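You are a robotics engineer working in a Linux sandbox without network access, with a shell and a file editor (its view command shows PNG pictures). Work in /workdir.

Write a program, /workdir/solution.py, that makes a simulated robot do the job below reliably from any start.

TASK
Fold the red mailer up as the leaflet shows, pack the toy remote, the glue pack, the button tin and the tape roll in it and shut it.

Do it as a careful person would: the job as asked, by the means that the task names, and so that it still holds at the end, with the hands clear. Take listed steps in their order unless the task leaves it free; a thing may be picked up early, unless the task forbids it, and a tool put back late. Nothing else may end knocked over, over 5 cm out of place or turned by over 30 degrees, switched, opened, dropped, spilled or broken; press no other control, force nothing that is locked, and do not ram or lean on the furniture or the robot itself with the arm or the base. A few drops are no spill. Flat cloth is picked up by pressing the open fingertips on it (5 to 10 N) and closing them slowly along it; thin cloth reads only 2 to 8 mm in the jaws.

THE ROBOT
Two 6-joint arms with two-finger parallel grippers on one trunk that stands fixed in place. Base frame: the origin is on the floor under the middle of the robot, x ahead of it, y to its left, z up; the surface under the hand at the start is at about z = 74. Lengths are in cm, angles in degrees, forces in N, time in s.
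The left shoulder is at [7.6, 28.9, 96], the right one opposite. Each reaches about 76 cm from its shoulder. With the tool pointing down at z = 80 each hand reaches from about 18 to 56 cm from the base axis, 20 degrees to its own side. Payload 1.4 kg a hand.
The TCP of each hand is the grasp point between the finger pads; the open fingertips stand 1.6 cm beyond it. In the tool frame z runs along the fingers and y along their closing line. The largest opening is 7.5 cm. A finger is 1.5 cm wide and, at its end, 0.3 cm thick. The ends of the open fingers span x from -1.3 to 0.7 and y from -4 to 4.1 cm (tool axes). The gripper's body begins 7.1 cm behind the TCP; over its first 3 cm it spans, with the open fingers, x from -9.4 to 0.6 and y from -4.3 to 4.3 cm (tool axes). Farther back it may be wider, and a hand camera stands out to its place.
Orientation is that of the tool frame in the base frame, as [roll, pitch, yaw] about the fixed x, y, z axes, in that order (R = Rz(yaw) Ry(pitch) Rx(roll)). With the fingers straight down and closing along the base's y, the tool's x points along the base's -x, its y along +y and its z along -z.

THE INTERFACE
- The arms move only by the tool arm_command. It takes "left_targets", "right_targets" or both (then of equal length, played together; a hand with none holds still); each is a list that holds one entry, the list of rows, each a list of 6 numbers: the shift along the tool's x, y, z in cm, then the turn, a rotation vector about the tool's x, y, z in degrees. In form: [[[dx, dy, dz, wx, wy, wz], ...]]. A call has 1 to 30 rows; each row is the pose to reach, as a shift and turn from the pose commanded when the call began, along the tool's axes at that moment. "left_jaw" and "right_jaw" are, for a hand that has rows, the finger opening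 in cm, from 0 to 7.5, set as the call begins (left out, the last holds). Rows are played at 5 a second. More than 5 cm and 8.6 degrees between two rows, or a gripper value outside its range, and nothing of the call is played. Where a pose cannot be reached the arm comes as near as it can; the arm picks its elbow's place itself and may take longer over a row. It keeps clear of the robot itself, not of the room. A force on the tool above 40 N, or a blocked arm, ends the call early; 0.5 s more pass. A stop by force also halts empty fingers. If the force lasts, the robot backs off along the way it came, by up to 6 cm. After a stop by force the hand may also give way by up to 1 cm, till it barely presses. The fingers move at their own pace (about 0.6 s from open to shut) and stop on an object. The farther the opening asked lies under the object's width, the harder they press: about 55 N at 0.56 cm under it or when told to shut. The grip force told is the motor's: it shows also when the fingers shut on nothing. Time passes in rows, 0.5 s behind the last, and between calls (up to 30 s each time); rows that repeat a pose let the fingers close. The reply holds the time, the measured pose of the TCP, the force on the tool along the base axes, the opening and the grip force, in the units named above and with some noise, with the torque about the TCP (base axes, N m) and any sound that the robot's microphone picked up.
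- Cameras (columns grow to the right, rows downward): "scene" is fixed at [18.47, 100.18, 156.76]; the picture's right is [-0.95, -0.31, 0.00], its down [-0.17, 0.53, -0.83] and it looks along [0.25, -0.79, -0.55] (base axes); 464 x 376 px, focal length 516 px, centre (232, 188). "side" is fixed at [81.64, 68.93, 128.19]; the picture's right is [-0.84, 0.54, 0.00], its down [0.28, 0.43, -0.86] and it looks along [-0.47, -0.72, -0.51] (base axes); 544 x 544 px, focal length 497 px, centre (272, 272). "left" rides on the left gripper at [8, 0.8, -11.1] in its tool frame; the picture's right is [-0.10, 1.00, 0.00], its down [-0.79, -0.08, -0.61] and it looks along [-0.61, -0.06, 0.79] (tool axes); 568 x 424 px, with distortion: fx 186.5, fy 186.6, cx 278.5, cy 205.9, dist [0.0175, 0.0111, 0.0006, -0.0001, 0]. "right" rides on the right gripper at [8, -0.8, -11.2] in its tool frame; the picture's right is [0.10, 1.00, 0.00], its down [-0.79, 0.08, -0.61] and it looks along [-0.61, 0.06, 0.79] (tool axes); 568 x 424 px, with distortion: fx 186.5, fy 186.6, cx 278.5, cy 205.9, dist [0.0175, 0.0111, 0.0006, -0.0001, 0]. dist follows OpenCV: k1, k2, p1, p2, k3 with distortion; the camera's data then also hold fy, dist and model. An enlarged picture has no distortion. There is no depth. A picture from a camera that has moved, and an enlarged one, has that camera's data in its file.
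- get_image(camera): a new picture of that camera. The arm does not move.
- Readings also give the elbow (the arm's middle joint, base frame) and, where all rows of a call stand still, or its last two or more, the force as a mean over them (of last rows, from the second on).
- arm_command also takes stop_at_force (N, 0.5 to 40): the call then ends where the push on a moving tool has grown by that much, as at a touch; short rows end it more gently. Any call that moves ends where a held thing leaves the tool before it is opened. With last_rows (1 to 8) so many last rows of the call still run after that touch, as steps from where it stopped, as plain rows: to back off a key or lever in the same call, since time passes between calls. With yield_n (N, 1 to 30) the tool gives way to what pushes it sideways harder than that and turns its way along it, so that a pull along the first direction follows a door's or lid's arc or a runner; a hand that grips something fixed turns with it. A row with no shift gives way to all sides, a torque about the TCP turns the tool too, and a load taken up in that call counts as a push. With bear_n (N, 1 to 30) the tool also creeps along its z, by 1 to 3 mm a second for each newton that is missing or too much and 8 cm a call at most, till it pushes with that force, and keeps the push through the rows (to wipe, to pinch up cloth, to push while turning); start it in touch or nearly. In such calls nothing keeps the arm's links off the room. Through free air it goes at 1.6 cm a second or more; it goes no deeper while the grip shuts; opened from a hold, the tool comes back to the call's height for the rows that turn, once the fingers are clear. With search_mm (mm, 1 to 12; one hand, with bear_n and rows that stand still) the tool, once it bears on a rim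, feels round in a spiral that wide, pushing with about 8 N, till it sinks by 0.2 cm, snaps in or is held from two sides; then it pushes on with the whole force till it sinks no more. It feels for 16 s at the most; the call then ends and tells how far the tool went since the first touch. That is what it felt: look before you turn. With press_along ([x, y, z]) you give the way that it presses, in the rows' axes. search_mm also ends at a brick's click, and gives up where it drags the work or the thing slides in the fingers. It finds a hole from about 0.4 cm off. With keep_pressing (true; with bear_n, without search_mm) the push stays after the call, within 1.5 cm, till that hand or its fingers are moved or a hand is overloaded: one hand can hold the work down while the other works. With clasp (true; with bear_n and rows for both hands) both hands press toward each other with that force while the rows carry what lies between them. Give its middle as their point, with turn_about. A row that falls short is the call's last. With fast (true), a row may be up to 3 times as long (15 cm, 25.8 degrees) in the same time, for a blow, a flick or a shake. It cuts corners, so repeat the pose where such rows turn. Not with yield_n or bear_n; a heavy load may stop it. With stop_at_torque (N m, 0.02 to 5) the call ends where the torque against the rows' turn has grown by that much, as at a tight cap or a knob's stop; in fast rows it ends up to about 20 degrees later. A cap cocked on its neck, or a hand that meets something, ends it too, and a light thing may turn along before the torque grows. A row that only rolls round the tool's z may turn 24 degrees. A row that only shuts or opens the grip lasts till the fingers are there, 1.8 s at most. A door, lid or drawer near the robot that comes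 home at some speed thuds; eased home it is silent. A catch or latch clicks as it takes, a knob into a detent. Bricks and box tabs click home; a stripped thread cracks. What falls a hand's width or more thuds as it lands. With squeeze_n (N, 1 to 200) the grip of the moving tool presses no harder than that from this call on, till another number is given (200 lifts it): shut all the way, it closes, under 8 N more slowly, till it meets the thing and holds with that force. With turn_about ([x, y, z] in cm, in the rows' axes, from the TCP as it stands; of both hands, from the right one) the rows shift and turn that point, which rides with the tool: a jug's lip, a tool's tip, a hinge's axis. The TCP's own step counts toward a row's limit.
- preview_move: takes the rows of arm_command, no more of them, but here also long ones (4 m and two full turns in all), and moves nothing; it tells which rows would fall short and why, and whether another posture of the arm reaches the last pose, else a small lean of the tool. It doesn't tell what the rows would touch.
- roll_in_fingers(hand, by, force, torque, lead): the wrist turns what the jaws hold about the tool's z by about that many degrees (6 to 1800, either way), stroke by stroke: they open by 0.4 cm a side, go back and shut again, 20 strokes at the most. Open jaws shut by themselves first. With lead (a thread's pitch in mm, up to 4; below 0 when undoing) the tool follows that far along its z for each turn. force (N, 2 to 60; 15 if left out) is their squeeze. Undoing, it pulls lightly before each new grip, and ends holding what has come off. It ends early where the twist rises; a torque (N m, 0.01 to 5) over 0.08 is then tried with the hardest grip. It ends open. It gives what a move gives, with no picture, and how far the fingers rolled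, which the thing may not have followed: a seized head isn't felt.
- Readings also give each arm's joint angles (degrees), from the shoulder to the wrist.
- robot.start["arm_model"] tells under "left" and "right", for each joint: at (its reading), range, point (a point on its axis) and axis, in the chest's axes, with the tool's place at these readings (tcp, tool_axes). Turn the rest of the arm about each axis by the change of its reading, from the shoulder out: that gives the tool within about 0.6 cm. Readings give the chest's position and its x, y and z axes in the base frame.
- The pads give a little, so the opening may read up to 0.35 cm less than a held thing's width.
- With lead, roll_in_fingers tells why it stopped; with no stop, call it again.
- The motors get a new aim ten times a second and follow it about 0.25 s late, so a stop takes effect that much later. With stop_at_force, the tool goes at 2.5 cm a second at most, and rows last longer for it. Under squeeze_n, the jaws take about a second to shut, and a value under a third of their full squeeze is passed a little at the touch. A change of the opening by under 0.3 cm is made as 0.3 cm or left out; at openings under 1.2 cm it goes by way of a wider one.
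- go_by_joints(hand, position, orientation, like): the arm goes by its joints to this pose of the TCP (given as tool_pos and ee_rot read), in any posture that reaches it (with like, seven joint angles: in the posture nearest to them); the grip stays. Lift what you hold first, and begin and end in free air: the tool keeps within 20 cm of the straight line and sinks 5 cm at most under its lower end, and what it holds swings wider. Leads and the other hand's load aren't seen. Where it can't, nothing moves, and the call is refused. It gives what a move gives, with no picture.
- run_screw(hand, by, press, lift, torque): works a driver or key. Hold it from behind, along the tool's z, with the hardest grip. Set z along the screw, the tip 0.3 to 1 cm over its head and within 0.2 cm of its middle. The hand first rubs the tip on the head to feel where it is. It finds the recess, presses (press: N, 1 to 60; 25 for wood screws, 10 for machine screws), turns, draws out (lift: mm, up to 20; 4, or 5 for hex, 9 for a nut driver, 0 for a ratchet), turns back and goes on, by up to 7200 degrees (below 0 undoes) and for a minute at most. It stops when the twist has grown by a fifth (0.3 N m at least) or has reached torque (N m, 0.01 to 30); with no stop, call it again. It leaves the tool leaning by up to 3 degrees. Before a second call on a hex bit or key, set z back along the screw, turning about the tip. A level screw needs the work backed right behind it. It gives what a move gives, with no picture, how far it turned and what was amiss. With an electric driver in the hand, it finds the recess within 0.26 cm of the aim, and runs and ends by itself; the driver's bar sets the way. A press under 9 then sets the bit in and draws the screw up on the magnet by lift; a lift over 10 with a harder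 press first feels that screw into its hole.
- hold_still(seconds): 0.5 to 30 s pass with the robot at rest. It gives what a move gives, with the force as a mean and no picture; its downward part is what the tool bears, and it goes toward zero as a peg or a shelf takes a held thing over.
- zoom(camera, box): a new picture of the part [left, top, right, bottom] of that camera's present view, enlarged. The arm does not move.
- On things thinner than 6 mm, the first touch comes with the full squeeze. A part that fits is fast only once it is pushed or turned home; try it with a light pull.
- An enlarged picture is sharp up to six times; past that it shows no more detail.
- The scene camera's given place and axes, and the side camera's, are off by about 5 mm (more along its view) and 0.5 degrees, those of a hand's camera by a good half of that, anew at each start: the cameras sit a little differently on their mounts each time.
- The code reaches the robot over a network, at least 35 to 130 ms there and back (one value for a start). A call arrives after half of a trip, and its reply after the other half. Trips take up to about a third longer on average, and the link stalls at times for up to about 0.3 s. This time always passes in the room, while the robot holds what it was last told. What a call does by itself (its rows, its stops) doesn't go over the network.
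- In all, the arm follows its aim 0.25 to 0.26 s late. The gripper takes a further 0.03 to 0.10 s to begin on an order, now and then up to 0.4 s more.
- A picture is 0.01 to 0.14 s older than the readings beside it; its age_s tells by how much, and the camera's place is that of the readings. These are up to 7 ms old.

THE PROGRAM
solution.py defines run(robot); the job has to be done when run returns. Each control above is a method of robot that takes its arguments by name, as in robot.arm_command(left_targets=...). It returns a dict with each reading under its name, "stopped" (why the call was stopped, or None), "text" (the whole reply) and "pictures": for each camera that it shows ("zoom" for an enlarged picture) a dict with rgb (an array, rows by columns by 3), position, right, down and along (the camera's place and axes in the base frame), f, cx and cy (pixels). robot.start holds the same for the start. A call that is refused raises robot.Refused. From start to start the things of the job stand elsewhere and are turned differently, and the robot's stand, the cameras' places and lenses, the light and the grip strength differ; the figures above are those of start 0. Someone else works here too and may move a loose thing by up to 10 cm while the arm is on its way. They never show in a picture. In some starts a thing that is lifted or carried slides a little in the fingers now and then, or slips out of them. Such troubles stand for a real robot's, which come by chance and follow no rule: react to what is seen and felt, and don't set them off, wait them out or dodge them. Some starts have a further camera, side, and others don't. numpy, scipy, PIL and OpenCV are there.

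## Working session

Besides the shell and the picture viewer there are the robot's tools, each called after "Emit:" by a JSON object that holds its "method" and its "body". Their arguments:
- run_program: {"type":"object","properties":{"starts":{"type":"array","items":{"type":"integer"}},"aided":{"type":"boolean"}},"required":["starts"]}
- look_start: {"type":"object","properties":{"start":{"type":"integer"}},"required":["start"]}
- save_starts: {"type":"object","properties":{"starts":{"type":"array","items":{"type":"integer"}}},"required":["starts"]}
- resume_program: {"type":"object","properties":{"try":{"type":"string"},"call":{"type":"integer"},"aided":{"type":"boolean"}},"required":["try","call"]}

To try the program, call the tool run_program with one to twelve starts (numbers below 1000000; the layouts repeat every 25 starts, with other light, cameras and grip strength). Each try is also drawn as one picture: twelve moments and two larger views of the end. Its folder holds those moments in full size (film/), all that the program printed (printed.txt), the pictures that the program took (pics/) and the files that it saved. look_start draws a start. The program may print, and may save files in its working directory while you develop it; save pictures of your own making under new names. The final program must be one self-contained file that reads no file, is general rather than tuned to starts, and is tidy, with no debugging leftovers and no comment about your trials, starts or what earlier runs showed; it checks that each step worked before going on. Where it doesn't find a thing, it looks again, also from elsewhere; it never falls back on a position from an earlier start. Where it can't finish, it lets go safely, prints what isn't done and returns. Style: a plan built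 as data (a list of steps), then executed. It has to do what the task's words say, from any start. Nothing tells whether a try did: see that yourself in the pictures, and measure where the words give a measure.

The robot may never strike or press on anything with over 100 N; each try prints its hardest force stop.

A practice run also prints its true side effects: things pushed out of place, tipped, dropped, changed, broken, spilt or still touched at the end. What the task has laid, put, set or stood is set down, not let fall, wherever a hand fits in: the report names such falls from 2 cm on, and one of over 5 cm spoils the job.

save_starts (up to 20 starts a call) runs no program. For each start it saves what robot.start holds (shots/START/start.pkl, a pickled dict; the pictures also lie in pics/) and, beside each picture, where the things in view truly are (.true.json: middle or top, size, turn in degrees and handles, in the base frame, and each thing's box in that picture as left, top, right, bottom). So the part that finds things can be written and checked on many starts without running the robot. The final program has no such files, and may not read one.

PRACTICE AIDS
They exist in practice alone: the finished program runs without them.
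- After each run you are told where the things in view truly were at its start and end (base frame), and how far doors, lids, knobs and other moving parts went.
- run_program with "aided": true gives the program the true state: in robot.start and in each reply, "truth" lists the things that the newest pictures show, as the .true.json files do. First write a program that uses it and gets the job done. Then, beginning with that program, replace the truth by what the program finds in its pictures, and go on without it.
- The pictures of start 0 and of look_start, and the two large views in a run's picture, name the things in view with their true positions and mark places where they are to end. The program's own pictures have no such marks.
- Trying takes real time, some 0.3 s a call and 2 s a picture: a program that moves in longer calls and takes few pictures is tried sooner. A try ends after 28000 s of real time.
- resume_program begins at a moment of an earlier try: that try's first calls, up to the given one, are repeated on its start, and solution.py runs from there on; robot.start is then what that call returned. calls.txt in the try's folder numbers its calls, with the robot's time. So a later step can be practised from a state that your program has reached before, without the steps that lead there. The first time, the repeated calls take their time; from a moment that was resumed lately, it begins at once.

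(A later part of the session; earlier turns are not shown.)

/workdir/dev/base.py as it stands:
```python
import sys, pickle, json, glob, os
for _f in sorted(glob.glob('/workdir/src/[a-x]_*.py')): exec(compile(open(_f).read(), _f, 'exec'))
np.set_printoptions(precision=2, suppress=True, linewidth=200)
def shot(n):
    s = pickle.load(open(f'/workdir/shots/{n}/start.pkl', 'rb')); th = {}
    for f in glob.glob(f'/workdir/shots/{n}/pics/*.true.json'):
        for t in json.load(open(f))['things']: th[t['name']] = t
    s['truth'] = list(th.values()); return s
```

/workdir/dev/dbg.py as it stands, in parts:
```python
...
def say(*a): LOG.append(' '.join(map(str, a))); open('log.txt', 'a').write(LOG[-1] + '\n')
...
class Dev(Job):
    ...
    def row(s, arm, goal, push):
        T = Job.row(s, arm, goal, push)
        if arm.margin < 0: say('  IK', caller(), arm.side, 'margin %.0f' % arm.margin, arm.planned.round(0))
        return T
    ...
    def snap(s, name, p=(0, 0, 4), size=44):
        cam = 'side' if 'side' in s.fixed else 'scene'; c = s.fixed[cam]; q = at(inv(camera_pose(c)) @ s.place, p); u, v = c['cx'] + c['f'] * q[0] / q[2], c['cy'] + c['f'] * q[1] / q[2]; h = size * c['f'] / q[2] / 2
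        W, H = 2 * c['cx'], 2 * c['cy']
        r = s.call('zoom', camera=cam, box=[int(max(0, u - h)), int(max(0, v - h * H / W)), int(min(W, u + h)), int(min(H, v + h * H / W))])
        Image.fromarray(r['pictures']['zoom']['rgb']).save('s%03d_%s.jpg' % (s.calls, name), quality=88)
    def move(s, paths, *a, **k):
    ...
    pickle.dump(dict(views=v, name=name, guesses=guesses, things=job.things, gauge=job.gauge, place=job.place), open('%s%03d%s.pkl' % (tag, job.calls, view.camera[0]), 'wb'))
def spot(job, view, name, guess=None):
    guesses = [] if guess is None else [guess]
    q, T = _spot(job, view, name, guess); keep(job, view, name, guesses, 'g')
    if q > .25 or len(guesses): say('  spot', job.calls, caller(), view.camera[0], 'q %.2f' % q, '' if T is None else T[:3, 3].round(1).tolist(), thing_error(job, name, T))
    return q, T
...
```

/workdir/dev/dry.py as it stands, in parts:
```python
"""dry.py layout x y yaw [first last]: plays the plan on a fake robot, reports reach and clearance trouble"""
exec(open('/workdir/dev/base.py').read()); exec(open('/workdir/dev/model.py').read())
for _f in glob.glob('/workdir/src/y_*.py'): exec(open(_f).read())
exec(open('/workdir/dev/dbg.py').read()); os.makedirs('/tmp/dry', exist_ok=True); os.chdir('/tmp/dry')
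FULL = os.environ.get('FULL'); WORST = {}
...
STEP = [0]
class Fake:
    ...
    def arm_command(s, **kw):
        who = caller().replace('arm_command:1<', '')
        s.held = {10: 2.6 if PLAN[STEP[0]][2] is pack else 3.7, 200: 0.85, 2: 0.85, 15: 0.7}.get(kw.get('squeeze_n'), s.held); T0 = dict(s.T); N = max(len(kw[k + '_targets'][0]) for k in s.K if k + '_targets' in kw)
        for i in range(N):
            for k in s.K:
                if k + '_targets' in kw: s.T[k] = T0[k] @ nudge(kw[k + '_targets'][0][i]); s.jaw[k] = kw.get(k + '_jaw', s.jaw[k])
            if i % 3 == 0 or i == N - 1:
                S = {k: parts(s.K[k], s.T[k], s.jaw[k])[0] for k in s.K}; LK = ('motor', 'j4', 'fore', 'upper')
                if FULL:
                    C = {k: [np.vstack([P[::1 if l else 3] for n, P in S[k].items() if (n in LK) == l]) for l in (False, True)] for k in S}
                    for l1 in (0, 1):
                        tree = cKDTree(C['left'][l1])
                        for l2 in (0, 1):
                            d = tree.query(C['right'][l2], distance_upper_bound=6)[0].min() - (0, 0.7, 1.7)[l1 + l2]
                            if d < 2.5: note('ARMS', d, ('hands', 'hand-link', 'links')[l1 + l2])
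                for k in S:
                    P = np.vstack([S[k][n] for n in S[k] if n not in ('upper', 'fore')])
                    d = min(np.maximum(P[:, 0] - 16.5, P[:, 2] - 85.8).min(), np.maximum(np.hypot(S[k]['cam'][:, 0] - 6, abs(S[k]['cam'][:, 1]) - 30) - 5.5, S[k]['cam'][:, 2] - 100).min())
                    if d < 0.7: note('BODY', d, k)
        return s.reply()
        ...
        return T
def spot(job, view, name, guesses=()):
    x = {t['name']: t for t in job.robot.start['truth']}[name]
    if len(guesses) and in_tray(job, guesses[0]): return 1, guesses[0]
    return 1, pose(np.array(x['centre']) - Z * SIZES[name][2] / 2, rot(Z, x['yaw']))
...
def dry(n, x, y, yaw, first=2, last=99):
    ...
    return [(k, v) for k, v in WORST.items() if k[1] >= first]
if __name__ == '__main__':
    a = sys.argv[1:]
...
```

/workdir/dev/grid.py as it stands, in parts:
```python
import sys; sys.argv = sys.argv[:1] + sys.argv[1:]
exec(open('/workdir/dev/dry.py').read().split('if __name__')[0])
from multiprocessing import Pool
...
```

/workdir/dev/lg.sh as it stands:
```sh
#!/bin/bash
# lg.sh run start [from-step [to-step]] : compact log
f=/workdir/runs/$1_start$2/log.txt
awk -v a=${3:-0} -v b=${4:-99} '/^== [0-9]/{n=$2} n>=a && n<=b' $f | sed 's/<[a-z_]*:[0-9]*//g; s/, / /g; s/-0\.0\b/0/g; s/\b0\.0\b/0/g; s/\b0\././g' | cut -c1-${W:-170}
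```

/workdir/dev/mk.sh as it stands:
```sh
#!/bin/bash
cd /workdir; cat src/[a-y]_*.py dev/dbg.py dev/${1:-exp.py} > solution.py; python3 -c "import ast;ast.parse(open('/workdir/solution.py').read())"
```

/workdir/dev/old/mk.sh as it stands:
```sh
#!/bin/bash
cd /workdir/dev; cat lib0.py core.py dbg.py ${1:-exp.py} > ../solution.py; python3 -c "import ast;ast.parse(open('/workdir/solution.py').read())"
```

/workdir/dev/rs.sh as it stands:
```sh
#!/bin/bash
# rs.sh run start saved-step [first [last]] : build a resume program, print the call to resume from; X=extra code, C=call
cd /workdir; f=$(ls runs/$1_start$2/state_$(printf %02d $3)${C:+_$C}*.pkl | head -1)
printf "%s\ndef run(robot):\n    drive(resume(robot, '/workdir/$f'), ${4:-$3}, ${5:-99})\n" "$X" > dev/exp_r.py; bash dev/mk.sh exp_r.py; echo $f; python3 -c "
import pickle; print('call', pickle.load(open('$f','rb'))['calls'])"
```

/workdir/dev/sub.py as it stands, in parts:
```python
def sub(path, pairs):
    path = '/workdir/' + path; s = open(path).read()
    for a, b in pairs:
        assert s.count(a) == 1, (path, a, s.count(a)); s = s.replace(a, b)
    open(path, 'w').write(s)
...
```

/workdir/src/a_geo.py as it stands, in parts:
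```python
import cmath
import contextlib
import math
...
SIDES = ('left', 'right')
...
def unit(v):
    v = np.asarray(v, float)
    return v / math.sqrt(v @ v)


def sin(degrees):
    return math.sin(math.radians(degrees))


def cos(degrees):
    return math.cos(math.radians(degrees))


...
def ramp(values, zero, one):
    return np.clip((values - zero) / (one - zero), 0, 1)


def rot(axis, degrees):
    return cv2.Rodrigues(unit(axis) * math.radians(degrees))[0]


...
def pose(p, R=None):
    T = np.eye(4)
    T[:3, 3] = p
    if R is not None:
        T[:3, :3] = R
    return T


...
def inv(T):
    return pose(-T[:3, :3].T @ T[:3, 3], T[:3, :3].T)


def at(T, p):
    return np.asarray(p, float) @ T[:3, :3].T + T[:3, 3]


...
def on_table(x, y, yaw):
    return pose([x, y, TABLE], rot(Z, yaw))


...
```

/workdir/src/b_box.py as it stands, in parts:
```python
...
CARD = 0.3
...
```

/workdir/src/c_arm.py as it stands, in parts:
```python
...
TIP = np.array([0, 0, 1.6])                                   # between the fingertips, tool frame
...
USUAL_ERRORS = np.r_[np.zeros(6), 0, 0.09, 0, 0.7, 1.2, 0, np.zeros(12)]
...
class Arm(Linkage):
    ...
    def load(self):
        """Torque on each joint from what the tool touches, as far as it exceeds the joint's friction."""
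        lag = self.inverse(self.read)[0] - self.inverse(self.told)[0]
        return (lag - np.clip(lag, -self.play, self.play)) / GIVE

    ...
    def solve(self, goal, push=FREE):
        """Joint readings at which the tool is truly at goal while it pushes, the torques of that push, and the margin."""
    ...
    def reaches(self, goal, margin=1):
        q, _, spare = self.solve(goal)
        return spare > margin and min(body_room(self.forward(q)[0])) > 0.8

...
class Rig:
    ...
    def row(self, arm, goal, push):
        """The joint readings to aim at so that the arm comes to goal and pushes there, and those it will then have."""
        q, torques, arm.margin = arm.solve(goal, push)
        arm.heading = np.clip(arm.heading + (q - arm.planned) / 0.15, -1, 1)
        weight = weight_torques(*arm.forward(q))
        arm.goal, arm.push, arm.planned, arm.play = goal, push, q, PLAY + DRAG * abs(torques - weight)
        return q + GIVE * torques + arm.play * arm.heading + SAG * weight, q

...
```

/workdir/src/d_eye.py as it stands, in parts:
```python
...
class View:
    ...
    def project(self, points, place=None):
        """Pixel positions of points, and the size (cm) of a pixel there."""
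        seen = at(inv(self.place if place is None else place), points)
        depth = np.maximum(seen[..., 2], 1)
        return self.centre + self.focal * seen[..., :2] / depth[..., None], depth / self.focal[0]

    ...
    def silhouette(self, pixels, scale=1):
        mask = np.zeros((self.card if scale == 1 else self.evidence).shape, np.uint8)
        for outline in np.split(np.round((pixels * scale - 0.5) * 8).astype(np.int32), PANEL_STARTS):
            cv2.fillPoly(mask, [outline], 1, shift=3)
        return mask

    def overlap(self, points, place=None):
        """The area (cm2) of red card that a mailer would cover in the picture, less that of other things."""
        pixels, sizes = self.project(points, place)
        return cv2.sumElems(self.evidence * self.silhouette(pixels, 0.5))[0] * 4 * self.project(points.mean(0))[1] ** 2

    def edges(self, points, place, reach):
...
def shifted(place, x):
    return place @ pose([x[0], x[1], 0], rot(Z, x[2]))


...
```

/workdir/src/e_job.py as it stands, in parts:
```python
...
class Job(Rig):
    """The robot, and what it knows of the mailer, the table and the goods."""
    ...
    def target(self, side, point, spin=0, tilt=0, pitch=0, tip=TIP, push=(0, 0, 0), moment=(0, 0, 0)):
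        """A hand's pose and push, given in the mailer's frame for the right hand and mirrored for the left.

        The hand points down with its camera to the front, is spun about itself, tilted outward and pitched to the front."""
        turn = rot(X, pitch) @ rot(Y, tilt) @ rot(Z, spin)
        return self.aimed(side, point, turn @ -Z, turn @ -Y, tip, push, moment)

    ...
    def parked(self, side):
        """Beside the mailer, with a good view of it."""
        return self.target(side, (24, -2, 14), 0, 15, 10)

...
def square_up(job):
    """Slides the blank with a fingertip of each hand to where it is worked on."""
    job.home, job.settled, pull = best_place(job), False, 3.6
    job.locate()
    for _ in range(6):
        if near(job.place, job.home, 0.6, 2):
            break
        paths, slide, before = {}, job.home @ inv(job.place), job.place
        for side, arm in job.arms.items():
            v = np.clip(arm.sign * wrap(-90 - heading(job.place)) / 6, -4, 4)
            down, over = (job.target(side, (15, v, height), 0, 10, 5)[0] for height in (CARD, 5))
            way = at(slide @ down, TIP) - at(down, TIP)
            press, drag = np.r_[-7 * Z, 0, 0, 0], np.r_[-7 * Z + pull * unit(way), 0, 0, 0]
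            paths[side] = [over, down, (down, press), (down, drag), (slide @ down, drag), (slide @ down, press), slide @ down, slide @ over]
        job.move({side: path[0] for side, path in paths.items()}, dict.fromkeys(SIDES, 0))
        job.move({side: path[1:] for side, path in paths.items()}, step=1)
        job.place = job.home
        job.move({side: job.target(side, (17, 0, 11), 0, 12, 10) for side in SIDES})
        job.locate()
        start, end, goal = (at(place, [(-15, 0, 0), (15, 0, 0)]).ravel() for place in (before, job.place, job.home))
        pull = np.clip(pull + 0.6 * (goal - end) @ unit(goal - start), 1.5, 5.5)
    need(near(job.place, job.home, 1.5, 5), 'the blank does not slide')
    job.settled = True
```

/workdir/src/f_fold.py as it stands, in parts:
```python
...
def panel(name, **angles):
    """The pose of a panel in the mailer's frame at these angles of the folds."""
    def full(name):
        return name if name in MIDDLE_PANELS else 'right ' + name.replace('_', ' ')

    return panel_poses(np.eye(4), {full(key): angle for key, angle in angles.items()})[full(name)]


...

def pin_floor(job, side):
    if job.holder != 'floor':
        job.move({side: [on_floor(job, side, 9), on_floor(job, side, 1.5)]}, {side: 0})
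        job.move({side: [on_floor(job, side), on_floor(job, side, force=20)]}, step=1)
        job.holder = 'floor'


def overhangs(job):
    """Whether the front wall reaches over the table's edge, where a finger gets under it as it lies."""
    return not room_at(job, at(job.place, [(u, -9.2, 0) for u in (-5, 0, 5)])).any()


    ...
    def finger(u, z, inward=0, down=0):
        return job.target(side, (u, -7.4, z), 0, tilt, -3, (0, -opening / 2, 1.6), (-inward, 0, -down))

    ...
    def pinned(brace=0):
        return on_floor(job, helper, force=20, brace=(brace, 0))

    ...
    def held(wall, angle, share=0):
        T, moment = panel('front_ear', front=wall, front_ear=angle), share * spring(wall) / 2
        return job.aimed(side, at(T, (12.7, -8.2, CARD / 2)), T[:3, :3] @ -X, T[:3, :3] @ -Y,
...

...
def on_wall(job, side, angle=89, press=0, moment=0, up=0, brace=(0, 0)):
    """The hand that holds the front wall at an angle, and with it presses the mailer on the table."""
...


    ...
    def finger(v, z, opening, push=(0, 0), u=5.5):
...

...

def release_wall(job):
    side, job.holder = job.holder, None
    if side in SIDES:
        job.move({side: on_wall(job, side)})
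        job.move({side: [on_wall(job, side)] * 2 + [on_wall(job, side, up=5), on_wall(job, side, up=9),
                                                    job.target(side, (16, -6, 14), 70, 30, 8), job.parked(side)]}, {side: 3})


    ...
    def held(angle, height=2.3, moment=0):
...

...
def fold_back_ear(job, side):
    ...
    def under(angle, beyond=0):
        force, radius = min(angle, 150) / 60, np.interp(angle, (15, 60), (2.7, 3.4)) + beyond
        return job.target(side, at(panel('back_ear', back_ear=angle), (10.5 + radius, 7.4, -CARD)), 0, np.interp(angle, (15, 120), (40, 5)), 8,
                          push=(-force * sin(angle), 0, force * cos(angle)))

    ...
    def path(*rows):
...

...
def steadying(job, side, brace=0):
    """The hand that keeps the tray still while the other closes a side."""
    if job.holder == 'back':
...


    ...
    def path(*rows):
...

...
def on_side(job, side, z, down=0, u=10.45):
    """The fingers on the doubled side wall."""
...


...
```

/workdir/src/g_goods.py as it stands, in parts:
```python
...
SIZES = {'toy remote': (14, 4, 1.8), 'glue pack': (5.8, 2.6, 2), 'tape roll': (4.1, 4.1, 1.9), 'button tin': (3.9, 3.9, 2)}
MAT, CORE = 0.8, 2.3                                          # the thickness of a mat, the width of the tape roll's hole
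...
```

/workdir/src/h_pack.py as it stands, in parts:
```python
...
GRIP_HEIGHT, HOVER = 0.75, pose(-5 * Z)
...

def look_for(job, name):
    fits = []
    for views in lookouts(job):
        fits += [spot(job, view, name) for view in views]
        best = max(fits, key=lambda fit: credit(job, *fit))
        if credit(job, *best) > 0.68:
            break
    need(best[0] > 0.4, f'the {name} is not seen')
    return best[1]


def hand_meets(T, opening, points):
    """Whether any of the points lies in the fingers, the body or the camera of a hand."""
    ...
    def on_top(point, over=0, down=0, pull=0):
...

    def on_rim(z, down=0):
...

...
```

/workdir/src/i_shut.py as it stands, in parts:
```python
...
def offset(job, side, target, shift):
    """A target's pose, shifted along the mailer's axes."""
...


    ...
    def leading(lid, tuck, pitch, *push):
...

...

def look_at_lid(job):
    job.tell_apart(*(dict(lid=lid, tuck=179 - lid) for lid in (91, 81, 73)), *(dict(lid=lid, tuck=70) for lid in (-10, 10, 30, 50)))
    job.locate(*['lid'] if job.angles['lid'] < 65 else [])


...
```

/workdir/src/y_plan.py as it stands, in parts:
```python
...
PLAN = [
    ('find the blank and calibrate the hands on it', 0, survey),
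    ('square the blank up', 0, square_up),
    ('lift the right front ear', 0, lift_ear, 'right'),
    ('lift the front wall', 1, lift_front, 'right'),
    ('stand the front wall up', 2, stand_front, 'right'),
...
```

```bash
cd /workdir; cat > dev/force.py <<'E'
_slot = slot; OFF = {'toy remote': (0, -1.2), 'glue pack': (0, -1.2), 'button tin': (0, -1.1), 'tape roll': (0, -1.1)}
def slot(job, side, name):
    return _slot(job, side, name) + np.multiply(OFF[name], sys._getframe(1).f_code.co_name == 'put_in')
_slide = slide_in_tray
def slide_in_tray(job, name, start, end):
    true = lambda: at(inv(job.trueM), job.things[name]['centre']).round(1)
    say('  slide', name, start.round(1), end, 'true', true()); _slide(job, name, start, end); job.snap('slid'); say('  slid', true())
E
X="$(cat dev/force.py)" C=429 dev/rs.sh 104 25 18 18
```

```text
runs/104_start25/state_18_429.pkl
call 429
```

Emit:
{"method": "resume_program", "body": {"try": "104_start25", "call": 429, "aided": true}}

```text
start 25: the program ran to its end; ended at 1039 s after 345 calls; force stops 0; side effects: none; picture: runs/105_start25/film.png
truly, at the start (base frame, cm): red mailer middle [40.5, -7.3, 74.1], turned -133.0 degrees; toy remote middle [43.7, 24.8, 75.7], turned -135.0 degrees; red mailer inside top [40.8, -7.6, 74.3], turned -133.0 degrees; glue pack middle [62.0, -43.4, 75.8], turned -58.0 degrees; button tin middle [53.6, -50.5, 75.8], turned -50.0 degrees; tape roll middle [53.2, 33.6, 75.7], turned -47.0 degrees; red mailer right back ear middle [37.7, -22.3, 74.1], turned to 0.0 degrees (shut 90.0, open 0.0); red mailer right lid wing middle [44.5, -27.2, 74.1], turned to 0.0 degrees (shut 90.0, open 0.0); red mailer right outer wall middle [31.1, -17.3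, 74.1], turned to -0.0 degrees (shut 90.0, open 0.0); red mailer right wall top middle [28.9, -19.7, 74.1], turned to 0.0 degrees (shut 90.0, open 0.0); red mailer right inner wall middle [26.7, -22.0, 74.1], turned to 0.0 degrees (shut 90.0, open 0.0); red mailer front wall middle [34.4, -1.6, 74.1], turned to 0.0 degrees (shut 90.0, open 0.0); red mailer back wall middle [46.6, -12.9, 74.1], turned to -0.0 degrees (shut 90.0, open 0.0); red mailer lid middle [52.5, -18.5, 74.1], turned to -0.0 degrees (shut 90.0, open 0.0); red mailer left front ear middle [43.3, 7.7, 74.1], turned to -0.0 degrees (shut 90.0, open 0.0); red mailer right front ear middle [25.7, -11.1, 74.1], turned to -0.0 degrees (shut 90.0, open 0.0)
truly, at the end (base frame, cm): red mailer middle [39.8, -6.5, 74.1], turned -94.0 degrees; toy remote middle [42.0, -6.5, 75.2], turned 88.0 degrees; red mailer inside top [40.2, -6.6, 74.3], turned -94.0 degrees; glue pack middle [37.3, -6.6, 75.3], turned -92.0 degrees; button tin middle [37.1, -12.1, 75.3], turned -34.0 degrees; tape roll middle [37.5, -0.4, 75.2], turned -58.0 degrees; red mailer right wall top middle [39.1, -17.0, 80.0], turned to 85.7 degrees (shut 90.0, open 0.0); red mailer left wall top middle [40.5, 4.0, 80.0], turned to 84.4 degrees (shut 90.0, open 0.0); red mailer right outer wall middle [39.1, -17.4, 77.1], turned to 89.5 degrees (shut 90.0, open 0.0); red mailer right front ear middle [36.0, -16.8, 76.9], turned to 89.5 degrees (shut 90.0, open 0.0); red mailer left outer wall middle [40.6, 4.3, 77.1], turned to 89.6 degrees (shut 90.0, open 0.0); red mailer right inner wall middle [39.1, -16.7, 77.2], turned to 93.6 degrees (shut 90.0, open 0.0); red mailer left front ear middle [37.5, 4.2, 76.9], turned to 89.5 degrees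 (shut 90.0, open 0.0); red mailer left inner wall middle [40.5, 3.6, 77.2], turned to 95.0 degrees (shut 90.0, open 0.0); red mailer right lid wing middle [39.2, -15.8, 77.6], turned to 102.2 degrees (shut 90.0, open 0.0); goods board middle [45.0, 29.1, 74.4], turned 124.0 degrees
truly, parts that move: red mailer right back ear turns from 90 (shut) to 0 (open) degrees: 0 at the start, 0 to 155.5 on the way, 89.5 at the end; red mailer right lid wing turns from 90 (shut) to 0 (open) degrees: 0 at the start, 0 to 172 on the way, 102.2 at the end; red mailer right outer wall turns from 90 (shut) to 0 (open) degrees: -0 at the start, -0 to 90.4 on the way, 89.5 at the end; red mailer right wall top turns from 90 (shut) to 0 (open) degrees: 0 at the start, 0 to 98.9 on the way, 85.7 at the end; red mailer right inner wall turns from 90 (shut) to 0 (open) degrees: 0 at the start, 0 to 111.8 on the way, 93.6 at the end; red mailer front wall turns from 90 (shut) to 0 (open) degrees: 0 at the start, 0 to 141.9 on the way, 89.1 at the end; red mailer back wall turns from 90 (shut) to 0 (open) degrees: -0 at the start, -0.1 to 91.3 on the way, 91.3 at the end; red mailer lid turns from 90 (shut) to 0 (open) degrees: -0 at the start, -31.6 to 91.2 on the way, 91.2 at the end
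all done t 1037
```

```bash
cd /workdir; W=160 dev/lg.sh 105 25 18 21 | grep -E '^==|slid|FAILED|!!|spot.*pack' | head -70; grep -h 'goods board\|tape roll' runs/104_start25/log.txt | head -3; python3 - <<'E'
import pickle, glob
for f in sorted(glob.glob('/workdir/runs/104_start25/state_0[0-3]*')) + sorted(glob.glob('/workdir/runs/104_start25/state_1[78]*'))[:2]:
    d = pickle.load(open(f, 'rb')); print(f.split('/')[-1], {k: (v['centre'], v['yaw']) for k, v in d['things'].items() if k in ('toy remote', 'tape roll', 'red mailer')})
E
python3 -c "
import json,glob
for f in glob.glob('/workdir/shots/0/pics/*.true.json')[:1]:
    print([(t['name'], t['centre'], t['yaw']) for t in json.load(open(f))['things'] if 'mailer ' not in t['name']])"
```

```text
== 18 pack the toy remote call 429 t 537
  spot 483 pack:10 l q .81 [40.5 -5.5 74.3] err [.2 -.3 0] 0
  slide toy remote [-.2  1.6] [.   2.65] true [-.5  1.5  1.2]
  [485 slide_in_tray:13] LT=85 RT=86 RI=94 d(0 -.1 -0) |l e[0 -.1 -.1] w0.00 |r e[-.2 -.2 0] w0.00
  [487 slide_in_tray:15] LT=85 RT=86 RI=94 d(0 -.1 -0) |r e[0 .1 .4] w0.00 F[-1.5 1.6 -15.6]
  [489 slide_in_tray:17] LT=85 RT=86 RI=94 d(0 -.1 -0) |l e[.1 .2 .1] w0.00
  [491 slide_in_tray:18] LT=85 RT=86 RI=94 d(0 -.1 -0) |l e[.1 .1 .1] w0.00 |r e[-.1 .1 .2] w0.00
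  [493 slide_in_tray:19] LT=85 RT=86 RI=94 d(0 -.1 -0) |r e[0 -.1 0] w0.00
  [495 slide_in_tray:20] LT=85 RT=86 RI=94 d(0 -.1 -0) |l e[.1 0 0] w0.00
  slid [-.3  2.5  1.2]
  spot 502 pack:10 l q .82 [41.5 -5.8 74.3] err [.2 -.3 0] 0
== 19 pack the glue pack call 503 t 643
  spot 536 pack:10 r q .99 [36.1 -5.3 74.3] err [.1 .2 0] 2
== 20 pack the button tin call 537 t 688
  spot 570 pack:10 r q .92 [35.5 -11.0 74.3] err [.2 .3 0]
  slide button tin [ 5.4 -2.6] [ 5.4 -1.6] true [ 5.9 -2.7  1.3]
  [572 slide_in_tray:13] LT=85 RT=86 RI=94 d(-.2 -.1 1) |r e[-.1 -.1 0] w0.00 |l e[.1 -.1 0] w0.00
  [574 slide_in_tray:15] LT=85 LI=95 RT=86 RI=94 d(-.2 -.1 1) |l e[.2 .1 .5] w0.00 F[.5 1.0 -14.2]
  [576 slide_in_tray:17] LT=85 LI=95 RT=86 RI=94 d(-.2 -.1 1) |r e[-.1 .2 .1] w0.00
  [578 slide_in_tray:18] LT=85 LI=95 RT=86 RI=94 d(-.2 -.1 1) |r e[.1 .1 0] w0.00 |l e[.2 .3 .3] w0.00
  [580 slide_in_tray:19] LT=85 LI=95 RT=86 RI=94 d(-.2 -.1 1) |l e[-.1 .1 .1] w0.00
  [582 slide_in_tray:20] LT=85 LI=95 RT=86 RI=94 d(-.2 -.1 1) |r e[.1 0 .1] w0.00
  slid [ 5.9 -2.   1.3]
  spot 589 pack:10 r q .96 [36.2 -11.0 74.3] err [.2 .2 0]
== 21 pack the tape roll call 590 t 761
  spot 623 pack:10 l q .84 [36.3 .2 74.3] err [.2 -.4 0]
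  slide tape roll [-5.6 -2.7] [-5.5  -1.65] true [-6.  -2.7  1.2]
  [625 slide_in_tray:13] LT=85 LI=95 RT=86 RI=94 d(0 -.2 0) |l e[0 -.2 -.1] w0.00 |r e[-.1 0 0] w0.00
  [627 slide_in_tray:15] LT=85 LI=95 RT=86 RI=94 d(0 -.2 0) |r e[-.2 .2 .5] w0.00 F[-.2 .8 -14.5]
  [629 slide_in_tray:17] LT=85 LI=95 RT=86 RI=94 d(0 -.2 0) |l e[-.1 .3 .2] w0.00
  [631 slide_in_tray:18] LT=85 LI=95 RT=86 RI=94 d(0 -.2 0) |l e[.1 .1 0] w0.00 |r e[-.2 0 .1] w0.00
  [633 slide_in_tray:19] LT=85 LI=95 RT=86 RI=94 d(0 -.2 0) |r e[0 0 0] w0.00
  [635 slide_in_tray:20] LT=85 LI=95 RT=86 RI=94 d(0 -.2 0) |l e[0 .1 0] w0.00
  slid [-5.9 -2.4  1.2]
  spot 642 pack:10 l q .86 [36.6 .2 74.3] err [.2 -.3 0]
state_01_35.pkl {'red mailer': ([40.5, -7.3, 74.1], -133.0), 'toy remote': ([43.7, 24.8, 75.7], -135.0), 'tape roll': ([53.2, 33.6, 75.7], -47.0)}
state_02_57.pkl {'red mailer': ([39.2, -6.6, 74.2], -91.0), 'toy remote': ([41.8, 26.8, 75.7], -144.0), 'tape roll': ([52.5, 34.1, 75.7], -56.0)}
state_03_77.pkl {'red mailer': ([39.2, -6.6, 74.1], -91.0), 'toy remote': ([41.8, 26.8, 75.7], -144.0), 'tape roll': ([52.5, 34.1, 75.7], -56.0)}
state_17_387.pkl {'red mailer': ([40.0, -6.3, 74.2], -91.0), 'toy remote': ([41.8, 26.8, 75.7], -144.0), 'tape roll': ([52.5, 34.1, 75.7], -56.0)}
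state_18_394.pkl {'red mailer': ([40.2, -6.2, 74.1], -92.0), 'toy remote': ([41.8, 26.8, 75.7], -144.0), 'tape roll': ([52.5, 34.1, 75.7], -56.0)}
[('red mailer', [40.5, -7.3, 74.1], -133.0), ('toy remote', [43.7, 24.8, 75.7], -135.0), ('glue pack', [62.0, -43.4, 75.8], -58.0), ('button tin', [53.6, -50.5, 75.8], -50.0), ('tape roll', [53.2, 33.6, 75.7], -47.0)]
```

```bash
cd /workdir; cat src/[a-z]_*.py > /tmp/final.py; wc /tmp/final.py; awk 'length>140{n++} length>132{m++} length>120{k++} END{print n, m, k}' /tmp/final.py; awk 'length>132{print FILENAME":"FNR": "length}' src/[a-z]_*.py | tr '\n' ' '; python3 -m pyflakes /tmp/final.py 2>&1 | head; python3 - <<'E'
import ast, re
s = open('/tmp/final.py').read(); t = ast.parse(s)
names = [n.name for n in ast.walk(t) if isinstance(n, (ast.FunctionDef, ast.ClassDef))] + [x.id for n in t.body if isinstance(n, ast.Assign) for tt in n.targets for x in ast.walk(tt) if isinstance(x, ast.Name)]
print('unused', [n for n in set(names) if len(re.findall(r'\b%s\b' % n, s)) < 2])
for f in ast.walk(t):
    if isinstance(f, ast.FunctionDef):
        loads = {x.id for x in ast.walk(f) if isinstance(x, ast.Name) and isinstance(x.ctx, ast.Load)}
        st = {x.id for x in ast.walk(f) if isinstance(x, ast.Name) and isinstance(x.ctx, ast.Store)} | {a.arg for a in f.args.args}
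        u = st - loads - {'_', 'self'}
        if u: print(f.name, u)
attrs = set(re.findall(r'(?:self|arm|job)\.(\w+)', s)); print([a for a in attrs if len(re.findall(r'\.%s\b' % a, s)) < 2 and not re.search('def %s' % a, s)], 'margin', len(re.findall(r'\.margin\b', s)))
print('no doc', [f.name for f in t.body if isinstance(f, (ast.FunctionDef, ast.ClassDef)) and not ast.get_docstring(f) and f.end_lineno - f.lineno > 4])
E
```

```text
 1805 12085 92499 /tmp/final.py
5 25 93
src/b_box.py:15: 134 src/c_arm.py:52: 133 src/d_eye.py:39: 133 src/d_eye.py:50: 143 src/d_eye.py:194: 146 src/e_job.py:18: 136 src/e_job.py:111: 138 src/e_job.py:211: 140 src/f_fold.py:69: 134 src/f_fold.py:133: 133 src/f_fold.py:221: 143 src/f_fold.py:250: 136 src/f_fold.py:269: 139 src/f_fold.py:342: 136 src/f_fold.py:407: 139 src/g_goods.py:67: 141 src/h_pack.py:80: 133 src/h_pack.py:158: 137 src/h_pack.py:163: 145 src/i_shut.py:75: 140 src/i_shut.py:76: 136 src/i_shut.py:89: 138 src/i_shut.py:101: 138 src/i_shut.py:102: 138 src/i_shut.py:116: 133 
python3.13: No module named pyflakes
unused []
overlap {'sizes'}
['margin'] margin 1
no doc ['pose', 'release_wall', 'look_for']
```

```bash
cd /workdir; awk 'length>132{print FILENAME":"FNR":"$0}' src/[a-z]_*.py | sed 's/^src\///'
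```

```text
b_box.py:15:    'front ear': ('front', (10.5, 0), -Y, [(10.5, -5.55), (10.5, -11), (12.9, -10.8), (15.35, -9.4), (15.35, -5.95), (15.05, -5.55)]),
c_arm.py:52:        self.signs = np.sign([self.axis[0][2], *(self.axis[1:4] @ self.normal), -np.cross(self.axis[4], self.axis[5]) @ self.normal])
d_eye.py:39:        self.focal, self.centre = np.array([picture['f'], picture.get('fy', picture['f'])]), np.array([picture['cx'], picture['cy']])
d_eye.py:50:        robot = np.maximum(ramp(brightest / np.percentile(brightest, 80) + tinted, 0.82, 0.62), (camera == 'scene') * ramp(tinted, 0.24, 0.14))
d_eye.py:194:    x, information, agreement = settle([view], lambda x: [(points, view.place @ nudge(x))], x, np.array([2, 2, 2, 3, 3, 3]), (1.4, 0.9, 0.5, 0.3))
e_job.py:18:        self.packed, self.carrier = {}, None                  # how far to the right the packed goods lie, and the hand that carries one
e_job.py:111:        return shifted(job.place, shift), scene, {side: USUAL_ERRORS + own + np.r_[np.zeros(18), trunk] for side, own in zip(SIDES, arms)}
e_job.py:211:            paths[side] = [over, down, (down, press), (down, drag), (slide @ down, drag), (slide @ down, press), slide @ down, slide @ over]
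f_fold.py:69:        job.move({side: [finger(edge + 0.85, 0), finger(edge + 0.75, 0, 0, 1.5), finger(edge, 0, 2, 1.5), finger(edge, 0, force, 1.5),
f_fold.py:133:        depth, opening = (2.55, 2.8) if angle > 27 else (2.2, 5.5) if overhangs(job) else ((5.75 * sin(angle) - 0.5) / cos(pitch), 4)
f_fold.py:221:        return job.target(side, at(panel('back_ear', back_ear=angle), (10.5 + radius, 7.4, -CARD)), 0, np.interp(angle, (15, 120), (40, 5)), 8,
f_fold.py:250:    job.move({side: path((24.5, 11, 40), (24.5, 2, 40)), helper: [on_wall(job, helper, 86), on_wall(job, helper, 84, up=4)]}, {side: 0})
f_fold.py:269:            job.move({side: [lifted, on_wall(job, side, 86, up=1.5), on_wall(job, side, 86), on_wall(job, side, 89, 8)]}, step=0.6, turn=2)
f_fold.py:342:        job.move({side: path((19.5, 3.8, 40, -0.5, -1), (16.6, 6.5, 35, -1.3, -0.9), (13.6, 7.8, 22, -1.5, -0.5), (11.2, 8.4, 8, -1.5)),
f_fold.py:407:                job.move({side: [on_side(job, side, *row, felt + shift) for row in ((6.3, 0), (6.15, 4), (6.1, force))]}, step=0.7, hold=3)
g_goods.py:67:            yield from (pose(MAT * Z) @ on_table(x, y, yaw + 90 * (sides[1] > sides[0]) + turn) for turn in (0, 90)[:1 + (4.5 < length < 7)])
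h_pack.py:80:        if all(not hand_meets(U, 7, card) and arm.reaches(U, 2) for U in (T, pose(3.5 * Z) @ T, T @ HOVER, pose(2 * Z) @ T @ HOVER)):
h_pack.py:158:        return job.target(side, (u, v, CARD + SIZES[name][2] + over), 90, 9, np.interp(v, (-3, 2.6), (7, 24)), push=(*pull * way, -down))
h_pack.py:163:    job.move({side: [before_tray(job, side), on_top(start * (1, 0.4), 7), on_top(start, 4), on_top(start, 0.8)], helper: [on_rim(9), on_rim(7)]},
i_shut.py:75:    job.move({side: [held(100, -35, 9, -5), held(75, -15, 0, 3), held(72, 3, 0, 8), held(73, -6)], helper: on_wall(job, helper, 89, 10, 8)})
i_shut.py:76:    job.move({side: [held(73, -6)] * 2 + [held(73, -6, out=6), job.target(side, (14, 0, 22), 90, 30, 20), job.parked(side)]}, {side: 4})
i_shut.py:89:    """Leads the lid forward by a fingertip on its flap, drives the open fingers over both so that the flap folds in, and pinches them."""
i_shut.py:101:    job.move({side: [offset(job, side, start, shift) for shift in ((14, -3, 4), (0, 0, 4), (0, 0, 1.2))]}, {side: opening}, squeeze_n=200)
i_shut.py:102:    job.move({side: [start, leading(lids[0], 76, 7, -0.7, -2), leading(lids[1], 88, 0, -0.3, -3.5), leading(lids[2], 96, -6, 0.5, -4.5)]},
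i_shut.py:116:    """Swings the pinched lid down until its flap is inside the front wall, and eases the pinch; returns where it touches the lid."""
```

```bash
cd /workdir; cat > /tmp/e4.py <<'E'
exec(open('/workdir/dev/sub.py').read())
sub('src/a_geo.py', [("import cmath\n", '''"""Folds the red mailer, packs the toy remote, the glue pack, the button tin and the tape roll in it, and shuts it.

The hands are first calibrated on the flat blank. A jointed model of the mailer is then fitted to the pictures before and
after the steps of PLAN, and all moves are given in the mailer's frame. Units are cm, degrees and N.
"""
import cmath
''')])
sub('src/b_box.py', [("[(10.5, -5.55), (10.5, -11), (12.9, -10.8), (15.35, -9.4), (15.35, -5.95), (15.05, -5.55)]),",
  "[(10.5, -5.55), (10.5, -11), (12.9, -10.8), (15.35, -9.4), (15.35, -5.95),\n                                           (15.05, -5.55)]),")])
sub('src/c_arm.py', [
("""        self.signs = np.sign([self.axis[0][2], *(self.axis[1:4] @ self.normal), -np.cross(self.axis[4], self.axis[5]) @ self.normal])
""", """        self.signs = np.sign([self.axis[0][2], *(self.axis[1:4] @ self.normal), np.cross(self.axis[5], self.axis[4]) @ self.normal])
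"""),
("q, torques, arm.margin = arm.solve(goal, push)", "q, torques, _ = arm.solve(goal, push)")])
sub('src/d_eye.py', [
("""        self.focal, self.centre = np.array([picture['f'], picture.get('fy', picture['f'])]), np.array([picture['cx'], picture['cy']])
""", """        self.focal = np.array([picture['f'], picture.get('fy', picture['f'])])
        self.centre = np.array([picture['cx'], picture['cy']])
"""),
("""        robot = np.maximum(ramp(brightest / np.percentile(brightest, 80) + tinted, 0.82, 0.62), (camera == 'scene') * ramp(tinted, 0.24, 0.14))
""", """        dark = ramp(brightest / np.percentile(brightest, 80) + tinted, 0.82, 0.62)
        robot = np.maximum(dark, (camera == 'scene') * ramp(tinted, 0.24, 0.14))
"""),
("""        pixels, sizes = self.project(points, place)
        return cv2.sumElems(self.evidence * self.silhouette(pixels, 0.5))[0] * 4 * self.project(points.mean(0))[1] ** 2
""", """        covered = self.silhouette(self.project(points, place)[0], 0.5)
        return cv2.sumElems(self.evidence * covered)[0] * 4 * self.project(points.mean(0))[1] ** 2
"""),
("""x, np.array([2, 2, 2, 3, 3, 3]), (1.4, 0.9, 0.5, 0.3))""", """x, np.array([2, 2, 2, 3, 3, 3]),
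                                       (1.4, 0.9, 0.5, 0.3))""")])
sub('src/e_job.py', [
("""        self.packed, self.carrier = {}, None                  # how far to the right the packed goods lie, and the hand that carries one
""", """        self.packed = {}                                      # how far to the right the packed goods lie
        self.carrier = None                                   # the hand that carries one of them
"""),
("""        return shifted(job.place, shift), scene, {side: USUAL_ERRORS + own + np.r_[np.zeros(18), trunk] for side, own in zip(SIDES, arms)}
""", """        shared = USUAL_ERRORS + np.r_[np.zeros(18), trunk]
        return shifted(job.place, shift), scene, {side: shared + own for side, own in zip(SIDES, arms)}
"""),
("""            way = at(slide @ down, TIP) - at(down, TIP)
            press, drag = np.r_[-7 * Z, 0, 0, 0], np.r_[-7 * Z + pull * unit(way), 0, 0, 0]
            paths[side] = [over, down, (down, press), (down, drag), (slide @ down, drag), (slide @ down, press), slide @ down, slide @ over]
""", """            slid = slide @ down
            press, drag = np.r_[-7 * Z, 0, 0, 0], np.r_[-7 * Z + pull * unit(at(slid, TIP) - at(down, TIP)), 0, 0, 0]
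            paths[side] = [over, down, (down, press), (down, drag), (slid, drag), (slid, press), slid, slide @ over]
""")])
sub('src/f_fold.py', [
("""        job.move({side: [finger(edge + 0.85, 0), finger(edge + 0.75, 0, 0, 1.5), finger(edge, 0, 2, 1.5), finger(edge, 0, force, 1.5),
                         finger(edge, 0, force, 1)], helper: [pinned()] * 3 + [pinned(force / 2)]}, step=0.4, hold=1)
""", """        catch = [finger(edge, 0, 2, 1.5), finger(edge, 0, force, 1.5), finger(edge, 0, force, 1)]
        job.move({side: [finger(edge + 0.85, 0), finger(edge + 0.75, 0, 0, 1.5), *catch],
                  helper: [pinned()] * 3 + [pinned(force / 2)]}, step=0.4, hold=1)
"""),
("""        depth, opening = (2.55, 2.8) if angle > 27 else (2.2, 5.5) if overhangs(job) else ((5.75 * sin(angle) - 0.5) / cos(pitch), 4)
""", """        deepest = (5.75 * sin(angle) - 0.5) / cos(pitch)
        depth, opening = (2.55, 2.8) if angle > 27 else (2.2, 5.5) if overhangs(job) else (deepest, 4)
"""),
("""        return job.target(side, at(panel('back_ear', back_ear=angle), (10.5 + radius, 7.4, -CARD)), 0, np.interp(angle, (15, 120), (40, 5)), 8,
                          push=(-force * sin(angle), 0, force * cos(angle)))
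""", """        point = at(panel('back_ear', back_ear=angle), (10.5 + radius, 7.4, -CARD))
        return job.target(side, point, 0, np.interp(angle, (15, 120), (40, 5)), 8, push=(-force * sin(angle), 0, force * cos(angle)))
""".replace("push=(-force * sin(angle), 0, force * cos(angle)))", "push=force * rot(Y, -angle) @ Z)")),
("""    job.move({side: path((24.5, 11, 40), (24.5, 2, 40)), helper: [on_wall(job, helper, 86), on_wall(job, helper, 84, up=4)]}, {side: 0})
""", """    job.move({side: path((24.5, 11, 40), (24.5, 2, 40)),
              helper: [on_wall(job, helper, 86), on_wall(job, helper, 84, up=4)]}, {side: 0})
"""),
("""            job.move({side: [lifted, on_wall(job, side, 86, up=1.5), on_wall(job, side, 86), on_wall(job, side, 89, 8)]}, step=0.6, turn=2)
""", """            job.move({side: [lifted, on_wall(job, side, 86, up=1.5), on_wall(job, side, 86), on_wall(job, side, 89, 8)]},
                     step=0.6, turn=2)
"""),
("""        job.move({side: path((19.5, 3.8, 40, -0.5, -1), (16.6, 6.5, 35, -1.3, -0.9), (13.6, 7.8, 22, -1.5, -0.5), (11.2, 8.4, 8, -1.5)),
                  helper: steadying(job, helper, 1)}, step=0.8, turn=5)
""", """        sweep = path((19.5, 3.8, 40, -0.5, -1), (16.6, 6.5, 35, -1.3, -0.9), (13.6, 7.8, 22, -1.5, -0.5), (11.2, 8.4, 8, -1.5))
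        job.move({side: sweep, helper: steadying(job, helper, 1)}, step=0.8, turn=5)
"""),
("""                job.move({side: [on_side(job, side, *row, felt + shift) for row in ((6.3, 0), (6.15, 4), (6.1, force))]}, step=0.7, hold=3)
""", """                press = [on_side(job, side, z, down, felt + shift) for z, down in ((6.3, 0), (6.15, 4), (6.1, force))]
                job.move({side: press}, step=0.7, hold=3)
"""),
("""def release_wall(job):
""", '''def release_wall(job):
    """The hand that holds the front wall, if any does, lets go of it and parks."""
'''),
("""def pin_floor(job, side):
""", '''def pin_floor(job, side):
    """Has this hand press the floor panel on the table."""
''')])
sub('src/g_goods.py', [
("""            yield from (pose(MAT * Z) @ on_table(x, y, yaw + 90 * (sides[1] > sides[0]) + turn) for turn in (0, 90)[:1 + (4.5 < length < 7)])
""", """            for turn in (0, 90) if name == 'glue pack' else (0,):
                yield pose(MAT * Z) @ on_table(x, y, yaw + 90 * (sides[1] > sides[0]) + turn)
""")])
sub('src/h_pack.py', [
("""        if all(not hand_meets(U, 7, card) and arm.reaches(U, 2) for U in (T, pose(3.5 * Z) @ T, T @ HOVER, pose(2 * Z) @ T @ HOVER)):
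""", """        on_the_way = (T, pose(3.5 * Z) @ T, T @ HOVER, pose(2 * Z) @ T @ HOVER)
        if all(not hand_meets(U, 7, card) and arm.reaches(U, 2) for U in on_the_way):
"""),
("""        return job.target(side, (u, v, CARD + SIZES[name][2] + over), 90, 9, np.interp(v, (-3, 2.6), (7, 24)), push=(*pull * way, -down))
""", """        pitch = np.interp(v, (-3, 2.6), (7, 24))
        return job.target(side, (u, v, CARD + SIZES[name][2] + over), 90, 9, pitch, push=(*pull * way, -down))
"""),
("""on_top(start, 4), on_top(start, 0.8)], helper: [on_rim(9), on_rim(7)]},
             dict.fromkeys(SIDES, 0))""", """on_top(start, 4), on_top(start, 0.8)],
              helper: [on_rim(9), on_rim(7)]}, dict.fromkeys(SIDES, 0))"""),
("""def look_for(job, name):
""", '''def look_for(job, name):
    """Looks for a thing from one lookout after the other, until it is seen well."""
''')])
sub('src/i_shut.py', [
("""    job.move({side: [held(100, -35, 9, -5), held(75, -15, 0, 3), held(72, 3, 0, 8), held(73, -6)], helper: on_wall(job, helper, 89, 10, 8)})
    job.move({side: [held(73, -6)] * 2 + [held(73, -6, out=6), job.target(side, (14, 0, 22), 90, 30, 20), job.parked(side)]}, {side: 4})
""", """    rest = held(73, -6)
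    job.move({side: [held(100, -35, 9, -5), held(75, -15, 0, 3), held(72, 3, 0, 8), rest], helper: on_wall(job, helper, 89, 10, 8)})
    job.move({side: [rest, rest, held(73, -6, out=6), job.target(side, (14, 0, 22), 90, 30, 20), job.parked(side)]}, {side: 4})
"""),
('''"""Leads the lid forward by a fingertip on its flap, drives the open fingers over both so that the flap folds in, and pinches them."""''',
 '''"""Leads the lid forward by its flap, drives the open fingers over both so that the flap folds in, and pinches them."""'''),
("""    job.move({side: [offset(job, side, start, shift) for shift in ((14, -3, 4), (0, 0, 4), (0, 0, 1.2))]}, {side: opening}, squeeze_n=200)
    job.move({side: [start, leading(lids[0], 76, 7, -0.7, -2), leading(lids[1], 88, 0, -0.3, -3.5), leading(lids[2], 96, -6, 0.5, -4.5)]},
             step=0.7)
""", """    approach = [offset(job, side, start, shift) for shift in ((14, -3, 4), (0, 0, 4), (0, 0, 1.2))]
    job.move({side: approach}, {side: opening}, squeeze_n=200)
    job.move({side: [start, leading(lids[0], 76, 7, -0.7, -2), leading(lids[1], 88, 0, -0.3, -3.5),
                     leading(lids[2], 96, -6, 0.5, -4.5)]}, step=0.7)
"""),
('''"""Swings the pinched lid down until its flap is inside the front wall, and eases the pinch; returns where it touches the lid."""''',
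 '''"""Swings the pinched lid down until its flap is inside the front wall and eases the pinch; returns where it is touched."""'''),
("""def look_at_lid(job):
""", '''def look_at_lid(job):
    """Looks whether the lid is shut, ajar or open."""
''')])
for f in ('dev/dbg.py', 'dev/dry.py'):
    s = open('/workdir/' + f).read()
    s = s.replace("T = Job.row(s, arm, goal, push)", "T = Job.row(s, arm, goal, push); arm.margin = arm.solve(goal, push)[2]"); open('/workdir/' + f, 'w').write(s)
E
cp -r src /tmp/src_pre; python3 /tmp/e4.py; awk 'length>132{print FILENAME":"FNR": "length}' src/[a-z]_*.py
cat > /tmp/cmp.py <<'E'
import sys, os
code = open('/workdir/dev/dry.py').read().split("if __name__")[0]
base = open('/workdir/dev/base.py').read().replace('/workdir/src/', sys.argv[1] + '/')
code = code.replace("exec(open('/workdir/dev/base.py').read())", "exec(base)").replace('/workdir/src/', sys.argv[1] + '/')
code = code.replace("s.held = {10: 2.6 if PLAN[STEP[0]][2] is pack else 3.7,", "REC.append(kw); s.held = {10: (2.6 if 'glue' in PLAN[STEP[0]][0] else 3.9) if PLAN[STEP[0]][2] is pack else 3.7,")
code = code.replace("def spot(job, view, name, guesses=()):", "def spot(job, view, name, guess=None):\n    guesses = [] if guess is None else [guess]")
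REC = []; exec(code); print(dry(3, 39, 0, -91.5, 0))
pickle.dump(REC, open(sys.argv[2], 'wb')); print(len(REC))
E
python3 /tmp/cmp.py /tmp/src_pre /tmp/r1.pkl; python3 /tmp/cmp.py /workdir/src /tmp/r2.pkl; python3 - <<'E'
import pickle, numpy as np
a, b = (pickle.load(open('/tmp/r%d.pkl' % i, 'rb')) for i in (1, 2))
print(len(a), len(b), max(np.abs(np.subtract(x[k], y[k])).max() for x, y in zip(a, b) for k in x), all(x.keys() == y.keys() for x, y in zip(a, b)))
E
```

```text
Traceback (most recent call last):
  File "/tmp/cmp.py", line 7, in <module>
    REC = []; exec(code); print(dry(3, 39, 0, -91.5, 0))
                                ~~~^^^^^^^^^^^^^^^^^^^^
  File "<string>", line 78, in dry
  File "/tmp/src_pre/h_pack.py", line 179, in pack
    thing = put_in(job, side, name, *pick_up(job, side, name, thing))
                                     ~~~~~~~^^^^^^^^^^^^^^^^^^^^^^^^
  File "/tmp/src_pre/h_pack.py", line 105, in pick_up
    need(SIZES[name][across] - 0.9 < job.arms[side].width < SIZES[name][across] + 1, f'the hand missed the {name}')
    ~~~~^^^^^^^^^^^^^^^^^^^^^^^^^^^^^^^^^^^^^^^^^^^^^^^^^^^^^^^^^^^^^^^^^^^^^^^^^^^^^^^^^^^^^^^^^^^^^^^^^^^^^^^^^^^
  File "/tmp/src_pre/c_arm.py", line 21, in need
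    raise Failed(complaint)
Failed: the hand missed the glue pack
Traceback (most recent call last):
  File "/tmp/cmp.py", line 7, in <module>
    REC = []; exec(code); print(dry(3, 39, 0, -91.5, 0))
                                ~~~^^^^^^^^^^^^^^^^^^^^
  File "<string>", line 78, in dry
  File "/workdir/src/h_pack.py", line 182, in pack
    thing = put_in(job, side, name, *pick_up(job, side, name, thing))
                                     ~~~~~~~^^^^^^^^^^^^^^^^^^^^^^^^
  File "/workdir/src/h_pack.py", line 107, in pick_up
    need(SIZES[name][across] - 0.9 < job.arms[side].width < SIZES[name][across] + 1, f'the hand missed the {name}')
    ~~~~^^^^^^^^^^^^^^^^^^^^^^^^^^^^^^^^^^^^^^^^^^^^^^^^^^^^^^^^^^^^^^^^^^^^^^^^^^^^^^^^^^^^^^^^^^^^^^^^^^^^^^^^^^^
  File "/workdir/src/c_arm.py", line 21, in need
    raise Failed(complaint)
Failed: the hand missed the glue pack
Traceback (most recent call last):
  File "<stdin>", line 2, in <module>
  File "<stdin>", line 2, in <genexpr>
FileNotFoundError: [Errno 2] No such file or directory: '/tmp/r1.pkl'
```

```bash
cd /workdir; sed -i 's/^REC = \[\]; exec(code); /REC = []; exec(code); need = lambda *a: None; /' /tmp/cmp.py; python3 /tmp/cmp.py /tmp/src_pre /tmp/r1.pkl; python3 /tmp/cmp.py /workdir/src /tmp/r2.pkl; python3 - <<'E'
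import pickle, numpy as np
a, b = (pickle.load(open('/tmp/r%d.pkl' % i, 'rb')) for i in (1, 2))
print(len(a), len(b), max(np.abs(np.subtract(x[k], y[k])).max() for x, y in zip(a, b) for k in x), all(x.keys() == y.keys() for x, y in zip(a, b)))
E
python3 dev/t12.py 104 | head -4; cat src/[a-z]_*.py > solution.py; python3 -c "
import importlib.util as u; s = u.spec_from_file_location('s', '/workdir/solution.py'); m = u.module_from_spec(s); s.loader.exec_module(m); print(len(m.PLAN))"; grep -n 'open(\|truth\|pickle' solution.py; md5sum solution.py
```

```text
toy remote far   13 q [0.72 0.79 0.82] bias [-0.01 -0.12] sd [0.16 0.19] max [0.34 0.36] yaw 1 false [0.45]
toy remote close 8 q [0.82 0.84 0.87] bias [ 0.07 -0.03] sd [0.11 0.09] max [0.21 0.21] yaw 1 false []
toy remote tray  11 q [0.82 0.84 0.85] bias [-0.21  0.05] sd [0.08 0.07] max [0.33 0.17] yaw 1 false []
glue pack  far   7 q [0.75 0.84 0.95] bias [-0.1  -0.03] sd [0.06 0.06] max [0.2  0.13] yaw 3 false []
28
cf1534438baf0e06c773ab61afe02d48  solution.py
Traceback (most recent call last):
  File "/tmp/cmp.py", line 7, in <module>
    REC = []; exec(code); need = lambda *a: None; print(dry(3, 39, 0, -91.5, 0))
                                                        ~~~^^^^^^^^^^^^^^^^^^^^
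  File "<string>", line 78, in dry
  File "/tmp/src_pre/i_shut.py", line 21, in turn_wing
    job.move({side: [job.target(side, (21, 2, 15), 50, 35, 8), withdrawn(held(0), 5)]}, {side: 4.5})
                                                                         ~~~~^^^
  File "/tmp/src_pre/i_shut.py", line 14, in held
    T = panel('wing', back=90, lid=job.angles['lid'], wing=angle)
                                   ~~~~~~~~~~^^^^^^^
KeyError: 'lid'
Traceback (most recent call last):
  File "/tmp/cmp.py", line 7, in <module>
    REC = []; exec(code); need = lambda *a: None; print(dry(3, 39, 0, -91.5, 0))
                                                        ~~~^^^^^^^^^^^^^^^^^^^^
  File "<string>", line 78, in dry
  File "/workdir/src/i_shut.py", line 21, in turn_wing
    job.move({side: [job.target(side, (21, 2, 15), 50, 35, 8), withdrawn(held(0), 5)]}, {side: 4.5})
                                                                         ~~~~^^^
  File "/workdir/src/i_shut.py", line 14, in held
    T = panel('wing', back=90, lid=job.angles['lid'], wing=angle)
                                   ~~~~~~~~~~^^^^^^^
KeyError: 'lid'
Traceback (most recent call last):
  File "<stdin>", line 2, in <module>
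  File "<stdin>", line 2, in <genexpr>
FileNotFoundError: [Errno 2] No such file or directory: '/tmp/r1.pkl'
```

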